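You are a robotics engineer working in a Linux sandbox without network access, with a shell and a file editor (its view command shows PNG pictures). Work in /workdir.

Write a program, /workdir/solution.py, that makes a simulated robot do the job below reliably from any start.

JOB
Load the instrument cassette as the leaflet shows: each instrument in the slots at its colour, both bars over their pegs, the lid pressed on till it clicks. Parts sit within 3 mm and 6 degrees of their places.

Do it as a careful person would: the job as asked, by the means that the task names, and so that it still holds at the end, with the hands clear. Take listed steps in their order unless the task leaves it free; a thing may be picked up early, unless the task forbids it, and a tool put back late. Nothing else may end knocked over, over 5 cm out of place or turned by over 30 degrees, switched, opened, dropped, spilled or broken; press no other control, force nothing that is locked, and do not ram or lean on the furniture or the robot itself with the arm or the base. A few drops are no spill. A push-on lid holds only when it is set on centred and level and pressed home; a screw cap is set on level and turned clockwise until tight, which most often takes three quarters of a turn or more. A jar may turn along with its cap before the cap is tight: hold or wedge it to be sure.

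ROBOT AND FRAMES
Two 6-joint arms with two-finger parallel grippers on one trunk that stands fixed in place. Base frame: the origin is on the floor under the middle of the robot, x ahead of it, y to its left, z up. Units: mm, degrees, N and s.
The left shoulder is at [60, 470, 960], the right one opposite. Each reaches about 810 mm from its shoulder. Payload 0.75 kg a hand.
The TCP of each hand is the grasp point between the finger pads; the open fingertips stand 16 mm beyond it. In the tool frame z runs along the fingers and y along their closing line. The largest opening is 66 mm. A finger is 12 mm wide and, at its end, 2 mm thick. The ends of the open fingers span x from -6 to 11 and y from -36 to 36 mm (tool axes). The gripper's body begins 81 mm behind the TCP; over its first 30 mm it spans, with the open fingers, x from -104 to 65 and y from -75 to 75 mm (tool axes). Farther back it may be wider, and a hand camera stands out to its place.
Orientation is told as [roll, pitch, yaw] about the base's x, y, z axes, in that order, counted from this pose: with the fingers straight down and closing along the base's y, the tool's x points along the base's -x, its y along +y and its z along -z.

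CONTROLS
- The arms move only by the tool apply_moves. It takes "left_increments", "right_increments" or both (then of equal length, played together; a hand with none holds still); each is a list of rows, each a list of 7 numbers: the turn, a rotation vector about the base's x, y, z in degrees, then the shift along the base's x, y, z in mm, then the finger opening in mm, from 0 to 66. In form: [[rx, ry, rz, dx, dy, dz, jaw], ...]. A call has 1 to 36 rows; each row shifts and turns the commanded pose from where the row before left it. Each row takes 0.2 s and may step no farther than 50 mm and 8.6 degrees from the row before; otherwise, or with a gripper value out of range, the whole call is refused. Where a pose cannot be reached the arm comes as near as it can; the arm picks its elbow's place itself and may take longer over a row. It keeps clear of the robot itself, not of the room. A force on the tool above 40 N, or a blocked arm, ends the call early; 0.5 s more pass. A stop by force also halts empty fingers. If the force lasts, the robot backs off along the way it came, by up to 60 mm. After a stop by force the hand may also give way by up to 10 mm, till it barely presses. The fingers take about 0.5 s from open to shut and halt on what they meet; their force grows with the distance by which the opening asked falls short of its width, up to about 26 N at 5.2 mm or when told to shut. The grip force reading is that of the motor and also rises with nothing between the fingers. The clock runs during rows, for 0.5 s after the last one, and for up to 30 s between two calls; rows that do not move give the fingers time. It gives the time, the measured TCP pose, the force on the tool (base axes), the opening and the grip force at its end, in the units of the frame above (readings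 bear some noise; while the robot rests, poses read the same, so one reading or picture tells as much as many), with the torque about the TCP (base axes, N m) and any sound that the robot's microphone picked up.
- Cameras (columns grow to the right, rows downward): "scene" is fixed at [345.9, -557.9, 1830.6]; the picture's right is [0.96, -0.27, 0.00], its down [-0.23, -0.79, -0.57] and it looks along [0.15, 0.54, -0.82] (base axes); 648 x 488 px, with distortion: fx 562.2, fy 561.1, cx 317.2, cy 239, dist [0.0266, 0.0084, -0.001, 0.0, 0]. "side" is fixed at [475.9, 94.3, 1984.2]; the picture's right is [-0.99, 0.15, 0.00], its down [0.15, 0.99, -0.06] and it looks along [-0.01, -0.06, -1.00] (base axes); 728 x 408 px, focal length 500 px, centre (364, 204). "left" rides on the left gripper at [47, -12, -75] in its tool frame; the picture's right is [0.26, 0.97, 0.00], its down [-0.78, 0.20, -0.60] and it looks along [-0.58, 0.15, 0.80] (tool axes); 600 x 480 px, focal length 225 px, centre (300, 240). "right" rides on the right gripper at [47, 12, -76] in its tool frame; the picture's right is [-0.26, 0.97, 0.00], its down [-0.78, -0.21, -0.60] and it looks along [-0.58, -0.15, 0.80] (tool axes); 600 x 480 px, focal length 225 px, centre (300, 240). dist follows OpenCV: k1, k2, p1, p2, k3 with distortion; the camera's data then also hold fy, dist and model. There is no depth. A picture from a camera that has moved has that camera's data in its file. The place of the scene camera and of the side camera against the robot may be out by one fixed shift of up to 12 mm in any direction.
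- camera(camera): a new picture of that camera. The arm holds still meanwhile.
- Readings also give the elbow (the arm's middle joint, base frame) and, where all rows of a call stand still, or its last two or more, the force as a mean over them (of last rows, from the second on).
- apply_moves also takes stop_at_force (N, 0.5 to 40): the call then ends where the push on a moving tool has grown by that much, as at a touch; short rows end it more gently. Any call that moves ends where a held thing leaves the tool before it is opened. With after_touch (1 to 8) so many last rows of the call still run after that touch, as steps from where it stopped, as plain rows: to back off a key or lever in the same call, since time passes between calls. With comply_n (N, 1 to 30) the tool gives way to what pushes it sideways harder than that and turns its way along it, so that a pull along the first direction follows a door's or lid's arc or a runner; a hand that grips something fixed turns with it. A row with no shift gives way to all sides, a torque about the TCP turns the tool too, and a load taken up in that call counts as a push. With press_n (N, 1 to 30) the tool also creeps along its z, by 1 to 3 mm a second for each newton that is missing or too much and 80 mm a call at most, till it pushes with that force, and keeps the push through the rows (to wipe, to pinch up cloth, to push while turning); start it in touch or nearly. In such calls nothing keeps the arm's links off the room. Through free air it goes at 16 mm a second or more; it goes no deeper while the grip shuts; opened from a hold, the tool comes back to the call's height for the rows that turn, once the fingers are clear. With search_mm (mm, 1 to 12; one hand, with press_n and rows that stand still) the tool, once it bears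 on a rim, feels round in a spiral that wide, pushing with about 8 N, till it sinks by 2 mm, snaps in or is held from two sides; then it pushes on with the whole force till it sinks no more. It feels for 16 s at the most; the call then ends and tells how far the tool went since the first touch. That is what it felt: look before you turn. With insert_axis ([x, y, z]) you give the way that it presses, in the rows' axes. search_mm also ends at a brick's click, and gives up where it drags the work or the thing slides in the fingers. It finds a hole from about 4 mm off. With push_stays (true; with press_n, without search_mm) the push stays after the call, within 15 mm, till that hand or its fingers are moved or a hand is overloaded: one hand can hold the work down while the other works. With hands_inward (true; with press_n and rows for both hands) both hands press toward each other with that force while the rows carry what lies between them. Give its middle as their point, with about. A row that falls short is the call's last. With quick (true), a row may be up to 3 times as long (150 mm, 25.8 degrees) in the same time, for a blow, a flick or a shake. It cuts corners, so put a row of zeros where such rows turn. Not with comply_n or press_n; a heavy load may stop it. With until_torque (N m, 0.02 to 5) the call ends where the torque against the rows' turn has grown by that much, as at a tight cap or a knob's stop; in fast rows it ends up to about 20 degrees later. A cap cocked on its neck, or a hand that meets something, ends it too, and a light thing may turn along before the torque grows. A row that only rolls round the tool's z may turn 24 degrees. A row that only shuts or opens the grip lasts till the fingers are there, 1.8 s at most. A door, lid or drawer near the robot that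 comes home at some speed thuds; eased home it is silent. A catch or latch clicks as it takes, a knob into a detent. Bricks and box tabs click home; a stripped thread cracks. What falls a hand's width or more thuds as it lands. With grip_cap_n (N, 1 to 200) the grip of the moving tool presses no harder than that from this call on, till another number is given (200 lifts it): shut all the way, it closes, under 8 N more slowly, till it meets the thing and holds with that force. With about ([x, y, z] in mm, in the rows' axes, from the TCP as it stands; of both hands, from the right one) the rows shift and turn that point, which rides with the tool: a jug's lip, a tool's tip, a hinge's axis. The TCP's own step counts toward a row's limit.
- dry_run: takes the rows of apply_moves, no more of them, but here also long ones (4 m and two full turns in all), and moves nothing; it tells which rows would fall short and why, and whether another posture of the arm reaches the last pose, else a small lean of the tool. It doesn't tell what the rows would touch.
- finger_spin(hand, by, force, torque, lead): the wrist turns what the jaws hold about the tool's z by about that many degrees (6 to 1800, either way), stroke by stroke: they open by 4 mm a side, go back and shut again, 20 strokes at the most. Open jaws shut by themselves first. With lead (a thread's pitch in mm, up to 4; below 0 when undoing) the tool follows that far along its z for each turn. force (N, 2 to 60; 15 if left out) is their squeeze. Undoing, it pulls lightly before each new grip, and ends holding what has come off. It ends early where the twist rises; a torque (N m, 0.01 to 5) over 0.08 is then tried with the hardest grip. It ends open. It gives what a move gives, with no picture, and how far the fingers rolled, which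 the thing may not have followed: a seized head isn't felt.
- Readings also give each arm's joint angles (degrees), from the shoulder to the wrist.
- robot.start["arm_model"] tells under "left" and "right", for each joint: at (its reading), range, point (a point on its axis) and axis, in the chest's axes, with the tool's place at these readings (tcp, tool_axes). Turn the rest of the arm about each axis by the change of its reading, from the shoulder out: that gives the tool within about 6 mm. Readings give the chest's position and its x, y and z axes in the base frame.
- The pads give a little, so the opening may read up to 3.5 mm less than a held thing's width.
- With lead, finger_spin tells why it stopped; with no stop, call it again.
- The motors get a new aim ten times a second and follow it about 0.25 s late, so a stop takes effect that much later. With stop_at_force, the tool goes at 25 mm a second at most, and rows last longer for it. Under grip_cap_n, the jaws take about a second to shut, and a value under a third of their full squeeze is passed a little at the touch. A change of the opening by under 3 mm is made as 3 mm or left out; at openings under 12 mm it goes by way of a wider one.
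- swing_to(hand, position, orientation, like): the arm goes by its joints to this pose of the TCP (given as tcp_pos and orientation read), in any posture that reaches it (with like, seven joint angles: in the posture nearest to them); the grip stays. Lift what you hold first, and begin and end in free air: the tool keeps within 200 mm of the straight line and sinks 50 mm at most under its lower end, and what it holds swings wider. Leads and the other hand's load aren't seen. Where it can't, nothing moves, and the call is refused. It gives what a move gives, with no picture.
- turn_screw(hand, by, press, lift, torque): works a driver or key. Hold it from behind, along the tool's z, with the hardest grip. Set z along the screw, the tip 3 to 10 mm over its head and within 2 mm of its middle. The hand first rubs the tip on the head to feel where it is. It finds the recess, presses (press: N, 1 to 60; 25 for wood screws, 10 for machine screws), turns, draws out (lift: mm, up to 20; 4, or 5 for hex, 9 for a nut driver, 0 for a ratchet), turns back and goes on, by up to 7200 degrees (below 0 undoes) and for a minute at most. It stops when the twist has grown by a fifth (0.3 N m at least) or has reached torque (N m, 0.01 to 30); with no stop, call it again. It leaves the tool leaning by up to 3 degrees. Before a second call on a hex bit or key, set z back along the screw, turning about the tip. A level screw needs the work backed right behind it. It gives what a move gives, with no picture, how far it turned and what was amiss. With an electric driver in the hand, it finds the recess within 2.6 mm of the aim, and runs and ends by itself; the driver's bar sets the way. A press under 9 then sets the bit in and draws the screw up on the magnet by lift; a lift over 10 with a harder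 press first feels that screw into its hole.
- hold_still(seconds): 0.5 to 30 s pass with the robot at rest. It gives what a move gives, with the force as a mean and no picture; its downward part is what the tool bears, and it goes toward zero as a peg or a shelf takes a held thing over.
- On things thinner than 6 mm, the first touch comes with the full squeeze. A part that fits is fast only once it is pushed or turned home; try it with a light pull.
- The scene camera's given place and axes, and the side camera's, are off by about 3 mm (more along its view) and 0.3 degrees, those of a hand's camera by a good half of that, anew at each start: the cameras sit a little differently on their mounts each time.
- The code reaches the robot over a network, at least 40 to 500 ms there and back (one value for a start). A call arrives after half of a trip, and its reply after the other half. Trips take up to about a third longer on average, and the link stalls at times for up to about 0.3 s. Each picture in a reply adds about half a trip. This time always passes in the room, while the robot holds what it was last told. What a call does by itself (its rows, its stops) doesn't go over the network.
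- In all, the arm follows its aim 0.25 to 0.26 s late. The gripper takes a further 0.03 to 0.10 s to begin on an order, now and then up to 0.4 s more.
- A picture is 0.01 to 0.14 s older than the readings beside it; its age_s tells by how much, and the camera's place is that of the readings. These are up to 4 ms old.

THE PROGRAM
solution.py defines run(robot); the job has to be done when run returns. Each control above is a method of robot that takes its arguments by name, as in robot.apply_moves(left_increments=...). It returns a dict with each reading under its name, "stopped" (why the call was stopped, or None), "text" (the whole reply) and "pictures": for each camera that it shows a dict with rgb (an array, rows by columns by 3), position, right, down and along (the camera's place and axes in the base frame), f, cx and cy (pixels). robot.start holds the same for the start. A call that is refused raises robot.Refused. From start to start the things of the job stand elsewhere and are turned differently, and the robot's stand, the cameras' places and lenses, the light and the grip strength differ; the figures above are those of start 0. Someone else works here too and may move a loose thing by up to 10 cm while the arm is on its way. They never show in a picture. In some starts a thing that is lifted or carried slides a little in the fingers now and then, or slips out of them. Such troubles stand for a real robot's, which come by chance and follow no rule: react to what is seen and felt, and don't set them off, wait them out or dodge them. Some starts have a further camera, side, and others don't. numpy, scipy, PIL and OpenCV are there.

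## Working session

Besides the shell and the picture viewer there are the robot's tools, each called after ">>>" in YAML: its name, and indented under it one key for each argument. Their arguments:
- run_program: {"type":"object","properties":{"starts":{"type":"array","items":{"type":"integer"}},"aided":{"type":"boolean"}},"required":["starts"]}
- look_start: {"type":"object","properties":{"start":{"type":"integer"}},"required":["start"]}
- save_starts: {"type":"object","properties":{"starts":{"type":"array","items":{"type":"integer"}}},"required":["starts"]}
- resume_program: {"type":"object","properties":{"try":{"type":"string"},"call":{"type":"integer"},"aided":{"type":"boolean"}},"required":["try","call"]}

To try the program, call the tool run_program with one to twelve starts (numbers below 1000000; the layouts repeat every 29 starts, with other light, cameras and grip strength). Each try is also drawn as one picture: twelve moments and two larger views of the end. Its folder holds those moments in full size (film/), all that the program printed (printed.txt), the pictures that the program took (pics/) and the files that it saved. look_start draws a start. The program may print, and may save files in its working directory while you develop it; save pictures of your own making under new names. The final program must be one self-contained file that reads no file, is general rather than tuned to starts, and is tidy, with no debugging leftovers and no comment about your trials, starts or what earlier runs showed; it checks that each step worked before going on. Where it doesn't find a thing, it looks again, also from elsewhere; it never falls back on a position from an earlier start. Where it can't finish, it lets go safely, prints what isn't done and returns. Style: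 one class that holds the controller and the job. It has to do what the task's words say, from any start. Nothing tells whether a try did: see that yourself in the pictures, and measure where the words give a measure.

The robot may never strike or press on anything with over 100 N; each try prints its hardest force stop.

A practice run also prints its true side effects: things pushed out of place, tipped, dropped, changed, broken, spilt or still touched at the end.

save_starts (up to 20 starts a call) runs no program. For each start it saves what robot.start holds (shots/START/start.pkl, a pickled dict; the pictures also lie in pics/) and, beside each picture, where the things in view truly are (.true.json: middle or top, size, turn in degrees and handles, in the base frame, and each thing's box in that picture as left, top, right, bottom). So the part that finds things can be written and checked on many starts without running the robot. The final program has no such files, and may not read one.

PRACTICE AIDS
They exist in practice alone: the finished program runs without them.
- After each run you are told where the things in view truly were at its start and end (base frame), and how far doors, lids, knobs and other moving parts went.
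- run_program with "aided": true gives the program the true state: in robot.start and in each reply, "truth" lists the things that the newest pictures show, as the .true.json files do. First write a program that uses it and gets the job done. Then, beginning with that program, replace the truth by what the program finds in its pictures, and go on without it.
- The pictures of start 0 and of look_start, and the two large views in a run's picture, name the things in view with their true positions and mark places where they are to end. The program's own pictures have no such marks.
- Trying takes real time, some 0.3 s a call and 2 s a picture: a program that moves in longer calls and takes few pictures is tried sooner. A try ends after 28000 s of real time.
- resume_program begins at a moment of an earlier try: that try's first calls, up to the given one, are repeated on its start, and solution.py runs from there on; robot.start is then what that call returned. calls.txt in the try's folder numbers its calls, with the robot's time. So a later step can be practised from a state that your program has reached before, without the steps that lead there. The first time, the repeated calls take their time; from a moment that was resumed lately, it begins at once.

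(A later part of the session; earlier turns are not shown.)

```bash
cd /workdir && cat src/b_motion.py src/c_vision.py
```

```text
    # ---------------------------------------------------------------- kinematics

    def new_arm(self, name):
        start = self.robot.start
        model, picture = start["arm_model"][name], start["pictures"][name]
        chest = frame(start["chest axes"], start["chest position"])
        camera = frame([picture[k] for k in ("right", "down", "along")], picture["position"])
        arm = SimpleNamespace(
            name=name, zero=np.array(model["at"])[JOINTS], limits=np.array(model["range"])[JOINTS],
            points=carry(chest, model["point"])[JOINTS],
            axes=unit(np.array(model["axis"])[JOINTS]) @ chest[:3, :3].T,
            home=chest @ frame(model["tool_axes"], model["tcp"]),
            given_mount=inverse(self.read_pose(name)) @ camera,
            base=np.eye(4), offsets=np.zeros(6), sightings=[], jaw=66.0, load=None, held=None, source=None,
            head=0.0 if name == "left" else 75.0, parked=False,
            aim=None, side=np.zeros(6), bias=np.zeros(6))
        arm.mount = arm.given_mount
        self.read_joints(arm)
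        return arm

    def read_pose(self, name):
        T = shift(*self.reply[name + "_tcp_pos"])
        T[:3, :3] = Rotation.from_euler("xyz", self.reply[name + "_orientation"], degrees=True).as_matrix()
        return T @ FINGERS_DOWN

    def read_joints(self, arm):
        """Joint angles from the coarse joint readings and the finer pose reading together."""
        q = np.array(self.reply[arm.name + "_joint angles"])[JOINTS]
        T, jacobian = self.chain(arm, q)
        weights = np.array([1, 1, 1, 3, 3, 3.0])
        system = np.vstack([jacobian * weights[:, None], 3 * np.eye(6)])
        misfit = np.concatenate([gap(self.read_pose(arm.name), T) * weights, np.zeros(6)])
        arm.q = q + np.linalg.lstsq(system, misfit, rcond=None)[0]
        arm.width = self.reply[arm.name + "_grip_width"]

    def accept(self, reply):
        self.reply = reply
        for arm in self.arms.values():
            self.read_joints(arm)
            if arm.load is self.parts[-1] and any(word in str(reply.get("heard")) for word in ("snap", "click")):
                self.clicked = True

    @staticmethod
    def chain(arm, q):
        """Tool pose in the robot's frame at these joint angles, and its Jacobian."""
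        T, axes, points = np.eye(4), np.empty((6, 3)), np.empty((6, 3))
        for i in range(6):
            axes[i], points[i] = T[:3, :3] @ arm.axes[i], T[:3, :3] @ arm.points[i] + T[:3, 3]
            link = turn(*arm.axes[i] * (q[i] - arm.zero[i]))
            link[:3, 3] = arm.points[i] - link[:3, :3] @ arm.points[i]
            T = T @ link
        T = T @ arm.home
        return T, np.vstack([np.radians(np.cross(axes, T[:3, 3] - points)).T, axes.T])

    def tool(self, arm):
        """Where the tool truly is."""
        return arm.base @ self.chain(arm, arm.q + arm.offsets)[0]

    def solve(self, arm, goal, seed=None, spare=0.0):
        """Joint readings at which the tool truly is at the goal, or None if out of reach."""
        goal = inverse(arm.base) @ goal
        wrist = carry(goal, carry(inverse(arm.home), arm.points[4])) - arm.points[1]
        if length(wrist) > 597 - spare:
            return None
        if seed is None:
            swung = wrapped(heading(wrist) - heading(arm.points[4] - arm.points[1]))
            q = np.array([arm.zero[0] + swung * arm.axes[0, 2], 20, 70, 0, 70, 0])
            T, jacobian = self.chain(arm, q)
            q[5] = gap(goal, T)[3:] @ jacobian[3:, 5]
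        else:
            q = seed + arm.offsets
        for _ in range(40):
            T, jacobian = self.chain(arm, q)
            error = gap(goal, T)
            if np.abs(error).max() < 0.005:
                q = q - arm.offsets
                if seed is None:
                    q[5] = wrapped(q[5])
                margin = 2 + spare
                inside = np.all(q > arm.limits[:, 0] + margin) and np.all(q < arm.limits[:, 1] - margin)
                return q if inside and q[2] > STRAIGHTEST + spare and q[4] > 8 + spare else None
            step = np.linalg.solve(jacobian.T @ jacobian + 1e-4 * np.eye(6), jacobian.T @ error)
            q = q + step * min(1.0, 20 / np.abs(step).max())
        return None

    # ---------------------------------------------------------------- motion

    def lag(self, arm, q):
        """How far the joints rest from their aim, having last moved to arm.side."""
        load = np.ones(6)
        load[1] = length((self.chain(arm, q)[0][:3, 3] - arm.points[1])[:2]) / 550
        return (SAG - arm.side * SLACK) * load + arm.bias

    def send(self, arm, aims, rest=2):
        """Play joint aims as rows of the robot's own increments."""
        rows, T = [], self.chain(arm, arm.aim)[0]
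        for aim in aims:
            previous, T = T, self.chain(arm, aim)[0]
            step = gap(T, previous)
            count = int(max(length(step[:3]) / 48, length(step[3:]) / 8.4)) + 1
            rows += [[*(step[3:] / count).tolist(), *(step[:3] / count).tolist(), arm.jaw]] * count
            arm.aim = aim
        rows += [[0.0] * 6 + [arm.jaw]] * rest
        for i in range(0, len(rows), 36):
            self.accept(self.robot.apply_moves(**{arm.name + "_increments": rows[i:i + 36]}))
            if self.reply["stopped"]:
                arm.side, arm.bias = np.zeros(6), np.zeros(6)
                arm.aim = arm.q - self.lag(arm, arm.q)
                raise RuntimeError("the %s arm was stopped: %s" % (arm.name, self.reply["stopped"]))

    def follow(self, arm, path):
        """Move along joint readings, taking up the slack wherever a joint reverses."""
        aims, previous, extreme = [], arm.q, arm.q
        for q in path:
            travel = q - extreme
            reverses = (travel * arm.side <= 0) & (np.abs(travel) > 0.06)
            arm.side = np.where(reverses, np.sign(travel), arm.side)
            extreme = np.where(travel * arm.side > 0, q, extreme)
            if not aims:
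                aims.append(previous - self.lag(arm, previous))
            aims.append(q - self.lag(arm, q))
        self.send(arm, aims)
        arm.bias = np.clip(arm.bias + arm.q - arm.aim - self.lag(arm, arm.q), *BIAS_RANGE)

    def move(self, arm, *goals, stride=24.0):
        """Move the tool along straight lines through the goals, easing in and out."""
        path, start, q = [], self.tool(arm), arm.q
        for goal in goals:
            step, first, last = gap(goal, start), q, self.solve(arm, goal, q)
            if last is None:
                raise RuntimeError("a pose is out of the %s arm's reach" % arm.name)
            count = int(1.5 * max(length(step[:3]) / stride, length(step[3:]) / 5)) + 2
            for part in (1 - np.cos(np.pi * np.arange(1, count + 1) / count)) / 2:
                q = self.solve(arm, nudged(start, step * part), q)
                q = first + (last - first) * part if q is None else q
                path.append(q)
            start = goal
        self.follow(arm, path)

    def settle(self, arm, goal, points, across, height, tries=6):
        """Correct the pose until the points (tool frame) are that near to where the goal puts them.

        Small errors are taken out by the wrist and the shoulder alone: the other joints stay stuck.
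        """
        goal = inverse(arm.base) @ goal
        for attempt in range(tries + 1):
            T, jacobian = self.chain(arm, arm.q + arm.offsets)
            errors, whole = carry(goal, points) - carry(T, points), gap(goal, T)
            aside, rise = np.linalg.norm(errors[:, :2], axis=1).max(), errors[:, 2].mean()
            if aside < across and abs(rise) < height:
                return True
            if attempt == tries:
                return False
            if length(errors[:, :2].mean(0)) > 3.5 or length(whole[3:5]) > 3 or abs(rise) > 20:
                step = np.linalg.lstsq(jacobian, whole, rcond=None)[0]
            else:
                levers = carry(T, points) - T[:3, 3]
                rates = jacobian[:3] + np.radians(np.cross(jacobian[3:].T, levers[:, None])).transpose(0, 2, 1)
                system, wanted, joints = rates[:, :2].reshape(-1, 6), errors[:, :2].ravel(), [3, 4, 5]
                if abs(rise) > 0.8 * height:
                    system, wanted = np.vstack([system, rates[:, 2].mean(0)]), np.append(wanted, rise)
                    joints = [1, 3, 4, 5]
                step = np.zeros(6)
                step[joints] = np.linalg.lstsq(system[:, joints], wanted, rcond=None)[0]
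            count = int(abs(rise) / 3) + 1
            self.follow(arm, [arm.q + step * (i + 1) / count for i in range(count)])

    def hoisted(self, arm, q, rise):
        """The joint readings with the tool so much higher, by the shoulder alone."""
        return q + np.eye(6)[1] * rise / self.chain(arm, q)[1][2, 1]

    def hoist(self, arm, rise):
        self.follow(arm, np.linspace(arm.q, self.hoisted(arm, arm.q, rise), int(abs(rise) / 2.5) + 2)[1:])

    def above(self, arm, goal, rise):
        """The pose from which the shoulder alone lowers the tool by so much onto the goal."""
        q = self.solve(arm, goal, arm.q)
        if q is None:
            raise RuntimeError("a pose is out of the %s arm's reach" % arm.name)
        return arm.base @ self.chain(arm, self.hoisted(arm, q, rise) + arm.offsets)[0]

    def lower(self, arm, goal, points):
        """Lower the points (tool frame) to the goal by the shoulder alone. Returns the height that is left."""
        def left():
            return np.mean(carry(self.tool(arm), points)[:, 2] - carry(goal, points)[:, 2])

        bias = arm.bias
        for _ in range(3):
            height = left()
            if height < 1.0:
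                break
            self.hoist(arm, -height)
            if left() > max(height - 0.7, 2.5) or self.reply[arm.name + "_wrist_force"][2] > 14:
                break
        arm.bias = bias
        return left()

    def press(self, arm):
        """Push straight down, harder and harder, then ease off. Tells whether there was a click."""
        rest, give = arm.aim, -self.chain(arm, arm.q)[1][2] / STIFFNESS
        for force in range(6, 60, 3):
            clicked = self.clicked
            self.send(arm, np.linspace(arm.aim, rest + give * force, 3)[1:])
            if clicked or length(self.reply[arm.name + "_wrist_force"]) > 34:
                break
        self.send(arm, np.linspace(arm.aim, rest, 7)[1:])
        return self.clicked

    def swing(self, arm, q):
        """Go by the joints to these readings. The first swing also tells where the robot is aiming."""
        if arm.aim is None:
            arm.side = np.sign(q - arm.q) * (np.abs(q - arm.q) > 2)
            arm.aim = q - self.lag(arm, q)
            T = self.chain(arm, arm.aim)[0] @ FINGERS_DOWN
            try:
                return self.accept(self.robot.swing_to(
                    hand=arm.name, position=T[:3, 3].tolist(), like=np.insert(arm.aim, 2, 0.0).tolist(),
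                    orientation=Rotation.from_matrix(T[:3, :3]).as_euler("xyz", degrees=True).tolist()))
            except self.robot.Refused:
                arm.side = np.zeros(6)
                arm.aim = arm.q - self.lag(arm, arm.q)
        self.follow(arm, np.linspace(arm.q, q, int(length((q - arm.q) * (2, 2, 2, 1, 1, 1)) / 7) + 2)[1:])

    def set_jaw(self, arm, opening, rest=4):
        arm.jaw = float(opening)
        self.send(arm, [], rest=rest)

    # ---------------------------------------------------------------- pictures

    def new_view(self, name, picture):
        """A hand's picture, undistorted and white-balanced, with its pose and what the fingers leave free."""
        focal = np.array([picture["f"], picture.get("fy", picture["f"])], float)
        centre = np.array([picture["cx"], picture["cy"]]) - 0.5
        rgb = np.asarray(picture["rgb"], np.float32)
        if np.any(picture.get("dist")):
            matrix = np.array([[focal[0], 0, centre[0]], [0, focal[1], centre[1]], [0, 0, 1]])
            rgb = cv2.undistort(rgb, matrix, np.array(picture["dist"], float))
        high, low = rgb.max(2), rgb.min(2)
        pale = (low > 0.75 * high) & (high > np.percentile(high, 60)) & (high < 250)
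        if pale.sum() > 500:
            white = np.median(rgb[pale], axis=0)
            rgb = rgb * (white.mean() / white)
        arm = self.arms[name]
        view = SimpleNamespace(rgb=rgb, focal=focal, centre=centre, pose=arm.mount, tints={}, shows_floor=False,
                               free=np.ones(rgb.shape[:2], np.float32))
        for piece, side in product((BLADE, KNUCKLE, RACK), (1, -1)):
            corners = project(view, (piece + (0, arm.width / 2, 0)) * (1, side, 1))
            cv2.fillConvexPoly(view.free, cv2.convexHull(np.round(corners).astype(np.int32)), 0)
        view.free = cv2.erode(view.free, np.ones((5, 5), np.uint8))
        view.pose = self.tool(arm) @ arm.mount
        return view

    def snap(self, name):
        return self.new_view(name, self.robot.camera(camera=name)["pictures"][name])

    @staticmethod
    def tint(view, colour):
        """How strongly each pixel shows the colour, and whether it is of that colour at all."""
        if colour not in view.tints:
            r, g, b = cv2.split(cv2.GaussianBlur(view.rgb, (0, 0), 0.6))
            angle = np.radians(HUES[colour] + BURNT.get(colour, 0) * (r > 0.93 * np.percentile(r, 99.9)))
            u, v = r - (g + b) / 2, (g - b) * 0.866
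            along, beside = u * np.cos(angle) + v * np.sin(angle), v * np.cos(angle) - u * np.sin(angle)
            spread = 0.21 if colour in ("red", "orange", "yellow") else 0.4
            strength = (along * np.clip(2.5 - 1.5 * np.abs(beside) / (spread * np.abs(along) + 2), 0, 1)).clip(0)
            strength = (strength / (np.maximum(np.maximum(r, g), b) + 60)).astype(np.float32)
            view.tints[colour] = strength, (strength > (0.145 if colour == "teal" else 0.19)) * view.free
        return view.tints[colour]

    @staticmethod
    def find_holes(view, plane, extent):
        """Centres (x, y in the plane) of the dark holes seen on a plane, within the extent."""
        steps = np.arange(-extent, extent, 0.5)
        pixels = project(view, carry(plane, np.stack(np.meshgrid(steps, steps, [0.0]), -1)[:, :, 0]))
        grey = np.log(sample(view.rgb.mean(2), pixels) + 10)
        core = cv2.GaussianBlur(grey, (0, 0), 2.2)
        response = cv2.GaussianBlur(grey, (0, 0), 3.6) - core
        peaks = (response == cv2.dilate(response, np.ones((9, 9), np.uint8))) & (response > 0.012)
        free = cv2.erode(sample(view.free, pixels), np.ones((15, 15), np.uint8), borderValue=0)
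        rows, columns = np.nonzero(peaks & (free > 0.99))
        if not len(rows):
            return np.zeros((0, 2))
        circle = 9 * np.exp(2j * np.pi * np.arange(16) / 16)
        ring = sample(core, np.stack([columns[:, None] + circle.real, rows[:, None] + circle.imag], -1))
        ring -= core[rows, columns, None]
        whole = ring.min(1) > 0.6 * ring.mean(1)
        fine = []
        for dr, dc in ((0, 1), (1, 0)):
            before, at, after = (response[rows + k * dr, columns + k * dc] for k in (-1, 0, 1))
            fine.append((after - before) / (2 * (2 * at - before - after) + 1e-9))
        return (np.column_stack([columns + fine[0], rows + fine[1]]) / 2 - extent)[whole]

    @staticmethod
    def number_holes(points):
        """Which points form a square lattice of about unit pitch, and the map onto its cells."""
        distances, neighbours = cKDTree(points).query(points, 5)
        links = (points[neighbours[:, 1:]] - points[:, None]) @ (1, 1j)
        regular = np.abs(distances[:, 1:] - 1) < 0.2
        seeds = sorted(np.nonzero(regular.sum(1) >= 3)[0], key=lambda i: length(points[i]) - 2 * regular[i].sum())
        best = np.zeros(len(points), bool), None
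        for seed in seeds[:48:8]:
            angle = np.degrees(np.angle(np.sum(links[seed][regular[seed]] ** 4)) / 4)
            mapping = (turn(z=-angle) @ shift(*-points[seed]))[np.ix_([0, 1, 3], [0, 1, 3])]
            for radius in (1.6, 2.5, 4, 6, 9, 13, 26, 26):
                cells = cv2.perspectiveTransform(points[None], mapping)[0]
                used = np.linalg.norm(cells - np.round(cells), axis=1) < (0.25 if radius < 10 else 0.12)
                used &= np.linalg.norm(cells, axis=1) < radius
                spread = np.ptp(np.round(cells[used]), axis=0).min() if used.any() else 0
                if used.sum() >= 16 and spread >= 3:
                    found = cv2.findHomography(points[used], np.round(cells[used]))[0]
                    mapping = mapping if found is None else found
                elif used.sum() >= 4 and spread >= 1:
                    known = np.column_stack([points[used], np.ones(used.sum())])
                    mapping[:2] = np.linalg.lstsq(known, np.round(cells[used]), rcond=None)[0].T
            if used.sum() > best[0].sum():
                best = used, mapping
        return best

    def fit_holes(self, view, guess, doubt, pattern, marks, walled=False):
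        """Pose of a perforated plate near the guess (doubt: by how many mm that is likely off).

        The lattice repeats, so each step of it is scored by the holes that are and aren't seen and by
        the marks (colour: points on the plate). Returns score, pose and the holes seen, or None.
        """
        extent = 125
        points = self.find_holes(view, guess, extent)
        used, mapping = self.number_holes(points / HOLE_PITCH) if len(points) >= 25 else (np.zeros(1), None)
        if used.sum() < 25:
            return None
        cells = np.round(cv2.perspectiveTransform(points[None, used] / HOLE_PITCH, mapping)[0])
        pixels = project(view, carry(guess, np.pad(points[used], ((0, 0), (0, 1)))))

        def adjusted(pose, holes, seen, **options):
            fit = least_squares(lambda step: (project(view, carry(nudged(pose, step), holes)) - seen).ravel(),
                                np.zeros(6), **options)
            return nudged(pose, fit.x), np.linalg.norm(fit.fun.reshape(-1, 2), axis=1)

        holes = np.pad((cells - mapping[:2, 2] / mapping[2, 2]) * HOLE_PITCH, ((0, 0), (0, 1)))
        lattice = adjusted(guess @ turn(z=-heading(mapping[:, 0])), holes, pixels, method="lm")[0]
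        steps = np.mgrid[-12:13, -12:13, 0:1].reshape(3, -1).T[:, None] * HOLE_PITCH
        steps = steps + wrapped(holes[0] - pattern[0], HOLE_PITCH)
        eye = (inverse(lattice) @ view.pose)[:3, 3] - steps

        high, low = view.rgb.max(2), view.rgb.min(2)
        plain = cv2.erode((high - low < 0.15 * (high + 60)).astype(np.float32), np.ones((3, 3), np.uint8))

        def showing(spots, mask):
            visible = sample(view.free * mask, project(view, carry(lattice, spots + steps))) > 0.5
            if walled:
                rim = spots + (eye - spots) * (RIM[2] - spots[:, 2:]) / (eye - spots)[..., 2:]
                visible &= np.all(np.abs(rim[..., :2]) < RIM[:2] - 6.5, -1)
            return visible & np.all(np.abs(spots + steps) < extent - 4, -1)

        distances, match = cKDTree(holes).query(pattern + steps, distance_upper_bound=1)
        visible = showing(pattern, plain)
        matched = sum(showing(spots, self.tint(view, colour)[1]).sum(1) for colour, spots in marks.items())
        marked = matched + showing(np.vstack(list(marks.values())), plain).sum(1)
        away = project(view, carry(lattice, steps[:, 0])) - project(view, guess[:3, 3])
        away = np.linalg.norm(away / view.focal, axis=1) * length((view.pose - guess)[:3, 3])
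        scores = (np.sum(visible * (1.5 * (distances < 1) - 0.5), 1) + 2.5 * matched - marked
                  - np.minimum(2 * (away / doubt) ** 2, 14 + away / 10))
        second, best = np.argsort(scores)[-2:]
        seen = distances[best] < 1
        self.last_holes = round(scores[best] - scores[second]), int(seen.sum()), int(visible[best].sum()), int(matched[best]), int(marked[best])
        needed = max(25, 0 if walled else 0.6 * visible[best].sum())
        if scores[best] < scores[second] + 4 or seen.sum() < needed or matched[best] < 0.4 * marked[best] - 2:
            return None
        pose, errors = adjusted(lattice @ shift(*steps[best, 0]), pattern[seen], pixels[match[best, seen]],
                                loss="cauchy", f_scale=0.2)
        good = errors < 0.7
        return (scores[best], pose, pattern[seen][good]) if good.sum() >= max(25, 0.7 * seen.sum()) else None

    # ---------------------------------------------------------------- calibration

    def calibrate(self, arm):
        """Fit joint offsets, camera mount and the arm's place to its sightings of the floor."""
        sightings = arm.sightings[:7] + arm.sightings[7:][-14:]
        start = arm.base

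        def model(x):
            return (turn(z=x[3]) @ shift(*x[:3]) @ start, np.concatenate([[0], x[4:9]]),
                    nudged(arm.given_mount, x[9:]))

        def misfit(x):
            base, offsets, mount = model(x)
            errors = [gap(base @ self.chain(arm, s.q + offsets)[0] @ mount @ s.seen, s.place)
                      * s.weights * (3 if s is sightings[-1] else 1) for s in sightings]
            return np.concatenate(errors + [x / ([30] * 3 + [3] + [1, 1, 2.5, 2.5, 2.5] + [1.7] * 3 + [0.17] * 3)])

        first = np.concatenate([np.zeros(4), arm.offsets[1:], gap(arm.mount, arm.given_mount)])
        arm.base, arm.offsets, arm.mount = model(least_squares(misfit, first, method="lm", xtol=1e-4, ftol=1e-4).x)

    def sight_floor(self, arm, view):
        """If the view shows the cassette's floor, note whether it has moved, and calibrate on it."""
        marks = {colour: np.array([(x, y + side, 0) for x in (-9, 0, 9) for side in (-5.5, 5.5)])
                 for colour, y in self.slots.items()}
        for part in self.parts[:-1]:
            if part.done:
                marks[part.colour] = carry(part.home, np.outer(np.linspace(-0.85, 0.85, 8), part.half * (1, 0, 0)))
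        novice = len(arm.sightings) < 4
        found = self.fit_holes(view, self.cassette, 15 if novice else 3, FLOOR_HOLES, marks, walled=True)
        if found is None:
            return False
        _, pose, holes = found
        middle = shift(*holes.mean(0))
        error = gap(pose @ middle, self.cassette @ middle)
        self.last_floor = error
        if not novice and max(abs(error[2]), 2 * length(error[3:5])) > 3:
            self.move_cassette(pose)
            return True
        if not novice and max(length(error[:2]), 2.5 * abs(error[5])) > 1.1:
            self.move_cassette(nudged(self.cassette @ middle, error * (1, 1, 0, 0, 0, 1)) @ inverse(middle))
        narrowest = np.sqrt(np.linalg.eigvalsh(np.cov(holes[:, :2].T))[0])
        tilt = 0.04 + 0.08 * length((view.pose - pose @ middle)[:3, 3]) / narrowest / np.sqrt(len(holes))
        arm.sightings.append(SimpleNamespace(
            q=arm.q, seen=inverse(view.pose) @ pose @ middle, place=self.cassette @ middle,
            weights=1 / np.array([0.25, 0.25, 0.3, tilt, tilt, 0.06])))
        self.calibrate(arm)
        view.pose = self.tool(arm) @ arm.mount
        return True

    def move_cassette(self, pose):
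        """Note that the cassette, with all that lies in it, has come to this pose."""
        for part in self.parts:
            if part.pose is not None and self.over_cassette(part.pose):
                part.pose = pose @ inverse(self.cassette) @ part.pose
        self.cassette = pose

    def over_cassette(self, pose):
        return bool(np.all(np.abs(carry(inverse(self.cassette), pose[:3, 3])[:2]) < RIM[:2]))

    def find_tags(self, view):
        """The cassette's pose from its row of colour tags, or None."""
        level = view.pose[2, 3] - 500
        blobs = []
        for colour in INSTRUMENTS:
            mask = self.tint(view, colour)[1].astype(np.uint8)
            count, labels, boxes, _ = cv2.connectedComponentsWithStats(mask)
            for i in np.nonzero(boxes[1:, 4] > 25)[0] + 1:
                points = on_level(view, np.argwhere(labels == i)[:, ::-1], level)[:, :2]
                sides = np.sqrt(12 * np.linalg.eigvalsh(np.cov(points.T)).clip(0))
                if sides[1] < 2.2 * sides[0]:
                    blobs.append((points.mean(0), np.sqrt(sides.prod()), colour))
        rows = []
        for first, size, colour in blobs:
            for last, _, other in blobs:
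                step = (last - first) / 5
                if other == colour or not 0.6 < size / max(length(step), 1e-6) < 1.15:
                    continue
                row = [min(blobs, key=lambda b: length(b[0] - first - k * step)) for k in range(6)]
                worst = max(length(b[0] - first - k * step) for k, b in enumerate(row))
                scale = SLOT_PITCH / length(step)
                middle = np.append((first + last) / 2, level)
                middle = view.pose[:3, 3] + (middle - view.pose[:3, 3]) * scale
                in_reach = length(carry(inverse(self.left.base), middle) - self.left.points[1]) < 850
                if len({b[2] for b in row}) == 6 and worst * scale < 5 and in_reach and step[1] > 0:
                    rows.append((worst * scale, shift(*middle) @ turn(z=heading(step) - 90), [b[2] for b in row]))
        return min(rows, key=lambda row: row[0])[1:] if rows else None
```

```bash
cd /workdir && cat src/d_parts.py src/e_plan.py
```

```text
    # ---------------------------------------------------------------- finding the parts

    @staticmethod
    def new_part(name, kind, colour):
        half = HALF[kind]
        if kind == "instrument":
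            hull = np.array([(x, *radius * spoke[:2]) for spoke in CIRCLE
                             for x, radius in [(-54.3, 2.6), (-45, 5.5), (45, 5.5), (54.3, 2.6)]])
        else:
            hull = np.vstack([np.sign(CIRCLE) * (half - 3) + 3 * CIRCLE + (0, 0, z) for z in (-half[2], half[2])])
        return SimpleNamespace(name=name, kind=kind, colour=colour, half=half, hull=hull, home=None,
                               pose=None, done=False, missed=[])

    def search(self, view, part, near, radius):
        """Rough poses of the part's coloured body, in the plane of near and within the radius, the best first."""
        mask = self.tint(view, part.colour)[1].copy()
        others = [p for p in self.parts if p is not part and p.colour == part.colour and p.pose is not None]
        for other in others:
            axis = project(view, carry(other.pose, np.outer(np.linspace(-0.9, 0.9, 20), other.half * (1, 0, 0))))
            if sample(mask, axis[None]).sum() > 0.8 * sample(view.free, axis[None]).sum() + 0.1:
                outline = project(view, carry(other.pose, block(-other.half - 2, other.half + 2)))
                cv2.fillConvexPoly(mask, cv2.convexHull(np.round(outline).astype(np.int32)), 0)
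        long, wide = part.half[:2]
        steps = np.arange(-radius - long, radius + long + 1, 2.0)
        grid = carry(near, np.stack(np.meshgrid(steps, steps, [0.0]), -1)[:, :, 0])
        pixels = project(view, grid)
        coloured, free = sample(mask, pixels), sample(view.free, pixels)
        if coloured.sum() < 0.4 * long * wide:
            return
        window = tuple(slice(max(k.min() - int(long), 0), k.max() + int(long)) for k in np.nonzero(coloured))
        grid, coloured, free = grid[window], coloured[window], free[window]
        span = np.arange(-int(long / 2) - 6, int(long / 2) + 7) * 2.0
        angles, scores = np.arange(-90, 90, 3), []
        for angle in angles:
            spot = (span[None] + 1j * span[:, None]) * np.exp(-1j * np.radians(angle))
            outside = np.maximum(np.abs(spot.real) - long, np.abs(spot.imag) - wide)
            core, flank = (outside < -1).astype(np.float32), (np.abs(outside - 8) < 3).astype(np.float32)
            scores.append(cv2.filter2D(2 * coloured - free, -1, core / core.sum(), borderType=cv2.BORDER_CONSTANT)
                          - cv2.filter2D(coloured, -1, flank / flank.sum(), borderType=cv2.BORDER_CONSTANT))
        distance = np.linalg.norm(grid - near[:3, 3], axis=-1)
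        score = np.max(scores, 0) - np.where(distance > radius, 9, 0.1 * distance / radius)
        for _ in range(3):
            at = np.unravel_index(score.argmax(), score.shape)
            if score[at] < 0.4:
                return
            if distance[at] < radius - 3 and all(length(other.pose[:3, 3] - grid[at]) > 15 for other in others):
                angle = angles[np.argmax([layer[at] for layer in scores])]
                yield shift(*grid[at] - near[:3, 3]) @ near @ turn(z=angle)
            score[np.linalg.norm(grid - grid[at], axis=-1) < long] = 0

    def trace(self, view, part, pose, reach):
        """Points of the part's outline at this pose, and the colour edges found within reach (mm) of them."""
        corners = project(view, carry(pose, part.hull))
        ring = cv2.convexHull(corners.astype(np.float32), returnPoints=False)[:, 0]
        sides = corners[np.roll(ring, -1)] - corners[ring]
        ends = np.cumsum(np.linalg.norm(sides, axis=1))
        marks = np.linspace(0, ends[-1], 300, endpoint=False)
        side = np.searchsorted(ends, marks, "right")
        back = ((ends[side] - marks) / np.linalg.norm(sides[side], axis=1))[:, None]
        points = part.hull[ring[side]] * back + part.hull[np.roll(ring, -1)[side]] * (1 - back)
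        normals = unit(sides[side][:, ::-1] * (1, -1))
        if part.kind == "bar" and pose[2, 2] > 0.85:
            rims = project(view, carry(pose, BAR_HOLES)).reshape(2, -1, 2)
            points = np.vstack([points, BAR_HOLES])
            normals = np.vstack([normals, *unit(rims.mean(1, keepdims=True) - rims)])
        pixels = project(view, carry(pose, points))
        limit = np.maximum(reach * view.focal[0] / carry(inverse(view.pose) @ pose, points)[:, 2:].clip(30), 3.5)
        offsets = np.arange(-limit.max() - 2, limit.max() + 2.1, 0.5)
        probes = pixels[:, None] + normals[:, None] * offsets[:, None]
        profile, free = sample(self.tint(view, part.colour)[0], probes), sample(view.free, probes) > 0.99
        fall = (profile[:, :-4] - profile[:, 4:]) * free[:, :-4] * free[:, 4:]
        before, peak, after, offsets = fall[:, :-2], fall[:, 1:-1], fall[:, 2:], offsets[3:-3]
        merit = peak * (peak >= before) * (peak > after) * (before > 0) * (after > 0) * (np.abs(offsets) < limit)
        at = np.argmax(merit * (1 - 0.3 * (offsets / limit) ** 2), 1)
        fine = 0.25 * (after - before) / np.maximum(2 * peak - before - after, 1e-6)
        edge, found = offsets[at] + fine[np.arange(len(at)), at], merit.max(1) > 0.045
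        visible = sample(view.free, pixels[None])[0] > 0.99
        return points[found], (pixels + normals * edge[:, None])[found], normals[found], visible.sum()

    @staticmethod
    def sharpened(view, edges, normals):
        """The edge points moved along their normals to where the colours of both sides mix evenly."""
        offsets = np.arange(-2.5, 2.6, 0.25)[:, None]
        for _ in range(2):
            colours = sample(view.rgb, edges[:, None] + normals[:, None] * offsets)
            colours -= 0.6 * colours.mean(2, keepdims=True)
            colours -= colours[:, -3:].mean(1, keepdims=True)
            inner = colours[:, :3].mean(1, keepdims=True)
            share = np.sum(colours * inner, 2) / (np.sum(inner ** 2, 2) + 1e-6)
            edges = edges + normals * (0.625 * np.sum(share.clip(0.3, 0.7) - 0.5, 1, keepdims=True)).clip(-1.5, 1.5)
        return edges

    def fit_outline(self, view, part, guess, roll=0, held=False):
        """How well the part's outline fits near the guess, rolled about its length, and its pose; or None.

        An outline tells little about the roll, and little about height and pitch unless both ends
        are in sight: what it doesn't tell is kept from the guess unless that is clearly wrong.
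        """
        def posed(x):
            return guess @ nudged(np.eye(4), x[:6]) @ turn(x=roll)

        def misfit(x):
            errors = np.sum((project(view, carry(posed(x), points)) - edges) * normals, 1) + x[6]
            return np.sign(errors) * softness * np.sqrt(np.log1p((errors / softness) ** 2))

        doubts = np.array((2.5, 1, 1.5, 1.5, 2, 1, 1) if held else (8, 8, 8, 2, 2.5, 8, 1), float)
        axis = unit(project(view, carry(guess, (1, 0, 0))) - project(view, guess[:3, 3]))
        x, height = np.zeros(7), doubts[2]
        for reach, softness in [(7, 3.0), (4, 1.5), (2, 0.7), (1.6, 0.7), (1.2, 0.5)]:
            points, edges, normals, visible = self.trace(view, part, posed(x), reach)
            if len(points) < 40:
                return None
            if reach <= 2:
                edges, doubts[6] = self.sharpened(view, edges, normals), 0.4
            whole = all(length(normals[end * points[:, 0] > 0] @ axis) > 1.4 for end in (1, -1))
            doubts[2] = height if whole else 0.05
            x = least_squares(lambda x: np.concatenate([misfit(x) / 1.3, x / doubts]), x, method="lm",
                              xtol=1e-4, ftol=1e-4).x
            if reach == 2:
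                self.free_fit = x.copy()
                if held:
                    kept = 0 if whole and part.kind == "bar" else 2
                else:
                    kept = 2.5 if whole else 90
                doubts[3:5] = np.where(np.abs(x[3:5]) < (5, kept), 0.02, doubts[3:5])
        support = np.sum(np.abs(misfit(x)) < 0.6)
        self.last_fit = (len(points), int(support), int(visible), round(float(x[6]), 2), int(whole)), edges
        score = support - visible - 70 * x[6] ** 2 if held else support + 50 * whole - 30 * x[6] ** 2
        return (score, posed(x)) if support > max(40, 0.45 * visible) else None

    def fit_lid(self, view, guess, held=False):
        """How well the lid's holes and handle fit near the guess, and its pose; or None.

        Unless it is held, it may lie either way round.
        """
        def fit_turned(angle):
            fit = self.fit_holes(view, guess @ turn(z=angle) @ PLATE, 3 if held else 6, LID_HOLES, {"teal": handle})
            if fit is None:
                return None
            pose = fit[1] @ inverse(PLATE)
            points, edges, normals, _ = self.trace(view, self.parts[-1], pose, 4)
            errors = np.sum((edges - project(view, carry(pose, points))) * normals, 1)
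            spread = np.mean(np.abs(errors - np.median(errors))) if len(errors) > 20 else 4
            return fit[0] - 4 * spread, pose

        handle = np.array([(x, y, 2 * HALF["lid"][2]) for x in (-4, 4) for y in (-20, -10, 0, 10, 20)])
        return best_of(map(fit_turned, (0,) if held else (0, 180)))

    def spot(self, view, part, near, radius, rises=(0,), rolls=(0,)):
        """Take the part's pose from the view if it lies within the radius, about so much higher and so rolled.

        It may lie level, or slope as it did before.
        """
        def first_fit(rise, roll, slope):
            plane = shift(*near[:3, 3] + (0, 0, rise)) @ turn(z=heading(near[:, 0])) @ turn(y=slope)
            for guess in self.search(view, part, plane, radius):
                fit = self.fit_lid(view, guess) if part.kind == "lid" else self.fit_outline(view, part, guess, roll)
                if fit:
                    return fit[0] - 40 * (roll != 0) - 10 * (slope != 0), fit[1]
            return None

        before = -np.degrees(np.arcsin(near[2, 0]))
        slopes = (0, before) if abs(before) > 2.5 else (0,)
        best = best_of(first_fit(*option) for option in product(rises, rolls, slopes))
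        if best:
            part.pose = best[1]
        return bool(best)

    def spot_in_hand(self, arm, view):
        """Take the pose of the load from the view; it may have slid down between the fingers."""
        def fit_at(rise):
            guess = tool @ arm.held @ turn(x=-roll) @ shift(z=rise)
            if part.kind == "lid":
                return self.fit_lid(view, guess, held=True)
            fit = self.fit_outline(view, part, guess, roll, held=True)
            return fit and (fit[0] + 35 * (rise == 0), fit[1])

        part, tool, roll = arm.load, self.tool(arm), 90 * self.tipped(arm.load)
        best = best_of(map(fit_at, (0,) if roll else SLIPS[part.kind]))
        if best:
            arm.held = inverse(tool) @ best[1]
        return bool(best)

    # ---------------------------------------------------------------- looking around

    @staticmethod
    def posture(head, lean, roll=0.0):
        """Fingers leaning toward the heading with the camera on top, rolled about that heading."""
        return turn(z=head) @ turn(x=roll) @ turn(y=-lean) @ turn(z=180) @ FINGERS_DOWN

    def vantage(self, arm, point, distance, head, lean=28.0, row=215.0):
        """A reachable pose that shows the point in that row of the picture, as steeply as may be."""
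        picture = self.robot.start["pictures"][arm.name]
        sight = unit([0.0, (row - picture["cy"]) / picture["f"], 1.0]) * distance
        outward = unit((point - carry(arm.base, arm.points[1]))[:2])
        for extra, turned in product(range(0, 60, 4), (0, 25, -25)):
            goal = turn(outward[1] * extra, -outward[0] * extra) @ self.posture(head + turned, lean)
            goal[:3, 3] = point - carry(goal @ arm.mount, sight)
            if self.solve(arm, goal, spare=8) is not None:
                return goal
        return None

    def look(self, arm):
        """A picture from the hand, used first to keep the calibration and the cassette's pose up to date."""
        view, lid = self.snap(arm.name), self.parts[-1]
        lying = lid.pose is not None and self.other(arm).load is not lid
        covered = arm.load is lid or (lying and self.over_cassette(lid.pose))
        view.shows_floor = not covered and self.sight_floor(arm, view)
        return view

    def look_from_above(self, arm, point, distance, row):
        """Go over the point and look at it; None if the arm can't."""
        goal = self.vantage(arm, point, distance, heading(self.tool(arm)[:, 0]) if arm.load else arm.head, row=row)
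        if goal is None:
            return None
        self.take_over(arm)
        self.travel(arm, goal, None if arm.load else 66)
        return self.look(arm)

    def park(self, arm):
        """Take the arm out of the way, ahead of its shoulder."""
        shoulder = arm.points[1]
        goal = arm.base @ shift(shoulder[0] + 290, 0.9 * shoulder[1], shoulder[2] + 170)
        self.travel(arm, goal @ self.posture(-np.sign(shoulder[1]) * 90, 15))
        arm.parked = True

    def find_cassette(self):
        """Scan the table for the row of tags and make the cassette's frame the common one."""
        arm = self.left
        for x, y in [(470, 70), (400, 70), (560, 70), (470, 250), (470, -110)]:
            goal = self.vantage(arm, carry(arm.base, (x, y, arm.points[1][2] - 50)), 330, arm.head, row=130)
            if goal is None:
                continue
            self.travel(arm, goal)
            found = self.find_tags(self.snap(arm.name))
            if found is not None:
                for each in self.arms.values():
                    each.base = inverse(found[0]) @ each.base
                self.slots = {colour: (k - 2.5) * SLOT_PITCH for k, colour in enumerate(found[1])}
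                return
        raise RuntimeError("the cassette wasn't found")

    def study_floor(self, arm):
        """Look at the cassette's floor from several sides to calibrate the arm."""
        for turned, lean, distance in [(0, 28, 270), (45, 28, 200), (20, 45, 170), (-20, 20, 170), (0, 25, 140)]:
            goal = self.vantage(arm, np.zeros(3), distance, arm.head + turned, lean)
            if goal is not None:
                self.travel(arm, goal)
                self.look(arm)
        if len(arm.sightings) < 2:
            raise RuntimeError("the %s hand couldn't see the cassette's floor" % arm.name)

    def find_cassette_again(self, arm):
        """Look at the cassette's floor from above, and from farther off if it isn't there."""
        for distance, x, y in [(220, 0, 0), (300, -40, 0), (260, 0, 80), (260, 0, -80), (260, 80, 0), (260, -80, 0)]:
            view = self.look_from_above(arm, carry(self.cassette, (x, y, 0)), distance, row=130)
            if view is not None and view.shows_floor:
                return
        raise RuntimeError("the cassette's floor can't be seen")

    def survey(self, wanted):
        """Look round the board, nearest places first and then from closer by, until all wanted parts are seen."""
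        places, rises = [carry(self.cassette, (x, y, 10)) for x, y in LOOKOUTS], (0,)
        if wanted[0].pose is not None:
            self.searches += 1
            last, rises = np.append(wanted[0].pose[:2, 3], places[0][2]), (0, -11, 13, 26)
            places.sort(key=lambda place: length(place - last))
            places.insert(0, last + carry(turn(z=110 * self.searches), (25, 0, 0)))
        for (distance, row), place in product([(280, 165), (200, 120)], places):
            arm = self.left if carry(inverse(self.cassette), place)[1] > -140 else self.right
            view = self.look_from_above(arm, place, distance, row)
            if view is not None:
                wanted = [part for part in wanted
                          if not self.spot(view, part, shift(*place) @ self.bearing(part), 240, rises)]
            if not wanted:
                return
        raise RuntimeError("not found: " + ", ".join(part.name for part in wanted))

    def bearing(self, part):
        """The way that the part pointed when last seen, or else the way that it is to point."""
        return turn(z=heading((self.cassette @ part.home if part.pose is None else part.pose)[:, 0]))

    def other(self, arm):
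        return self.right if arm is self.left else self.left

    def take_over(self, arm):
        """Leave the board to this arm."""
        if not self.other(arm).parked:
            self.park(self.other(arm))

    # ---------------------------------------------------------------- keeping clear

    def hand_points(self, *jaws, heel=True):
        """Points of the blades at these openings, and of the rest of the hand at the first of them."""
        blade = np.vstack([filled(BLADE, (3, 4, 24)), SPINE] + [HEEL] * heel)
        blades = np.vstack([blade + (0, jaw / 2, 0) for jaw in jaws])
        knuckle = KNUCKLE + (0, jaws[0] / 2, 0)
        return np.vstack([blades, blades * (1, -1, 1)]), np.vstack([knuckle, knuckle * (1, -1, 1), self.body])

    def obstacles(self, skipped):
        """Boxes (pose, half sizes) that stand on the board, but for what is gripped of the skipped part.

        Parts of its own kind count as a little taller, lest two be taken at once.
        """
        boxes = [(shift(), RIM * (1, 1, 0))]
        for side in (1, -1):
            boxes += [(shift(x=side * (RIM[0] - 1.5)), (1.5, RIM[1], RIM[2])),
                      (shift(y=side * (RIM[1] - 1.5)), (RIM[0], 1.5, RIM[2])),
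                      (shift(x=side * COMB_X), (4, PEG_Y + 4, COMB_TOP)),
                      (shift(side * COMB_X, PEG_Y), (2.5, 2.5, PEG_TOP + 2)),
                      (shift(side * COMB_X, -PEG_Y), (2.5, 2.5, PEG_TOP + 2))]
        boxes = [(self.cassette @ pose, half) for pose, half in boxes] + self.supports
        for part in self.parts:
            if part.pose is not None and part is not skipped:
                alike = skipped is not None and part.kind == skipped.kind
                boxes.append((part.pose, part.half + (0, 0, 1.5 * alike)))
                if part.kind == "lid":
                    boxes.append((part.pose @ PLATE, RIM * (1, 1, 0)))
        return boxes

    def clearance(self, tool, jaws, part, pose, heel=True):
        """How far the hand is above everything at these openings, when at the part that lies at this pose."""
        fingers, body = (carry(tool, points) for points in self.hand_points(*jaws, heel=heel))
        ground = min(BOARD, carry(pose, part.hull)[:, 2].min())
        points = np.vstack([fingers, body - (0, 0, 5)])
        margins = np.repeat([1.5, 7.0], [len(fingers), len(body)])[:, None]
        least = points[:, 2].min() - ground
        for box, half in self.obstacles(part) + [(pose @ PLATE, RIM * (1, 1, 0))] * (part.kind == "lid"):
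            local = carry(inverse(box), points)
            over = np.all(np.abs(local[:, :2]) < margins + half[:2], 1)
            if over.any():
                least = min(least, local[over, 2].min() - half[2])
        return least

    def raised(self, arm, tool, margin=14.0):
        """The pose lifted until hand and load are above everything."""
        points = list(self.hand_points(arm.jaw))
        if arm.load is not None:
            points.append(carry(arm.held, arm.load.hull))
            if arm.load.kind == "lid":
                points.append(carry(arm.held @ PLATE, block(-RIM * (1, 1, 0) - (0, 0, TAB_DEPTH), RIM * (1, 1, 0))))
        top = max(box[2, 3] + half[2] for box, half in self.obstacles(arm.load))
        return self.lifted(arm, tool, max(0.0, top + margin - carry(tool, np.vstack(points))[:, 2].min()))

    def lifted(self, arm, tool, rise):
        """The pose so much higher, and drawn in toward the shoulder if the arm's reach needs it."""
        tool = shift(z=rise) @ tool
        inward = unit(carry(arm.base, arm.points[1])[:2] - tool[:2, 3])
        for step in range(0, 150, 2):
            if self.solve(arm, shift(*inward * step) @ tool, spare=1) is not None:
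                return shift(*inward * step) @ tool
        return tool

    def travel(self, arm, goal, jaw=None):
        """Rise clear of everything, set the fingers and go to the goal; by the joints if the way is long."""
        arm.parked = False
        clear = self.raised(arm, self.tool(arm))
        if arm.aim is not None and clear[2, 3] > self.tool(arm)[2, 3] + 2:
            self.move(arm, clear)
        arm.jaw = float(jaw or arm.jaw)
        goal = self.raised(arm, goal)
        q = self.solve(arm, goal)
        if q is None:
            raise RuntimeError("a pose is out of the %s arm's reach" % arm.name)
        if arm.aim is None:
            self.swing(arm, q)
            return
        if np.abs(q - arm.q).max() > (150 if arm.load else 70) or self.solve(arm, goal, arm.q) is None:
            margin = 150 if arm.load else 70
            self.move(arm, self.raised(arm, self.tool(arm), margin), stride=36)
            high = self.solve(arm, self.raised(arm, goal, margin), q)
            self.swing(arm, q if high is None else high)
        self.move(arm, goal, stride=36)
```

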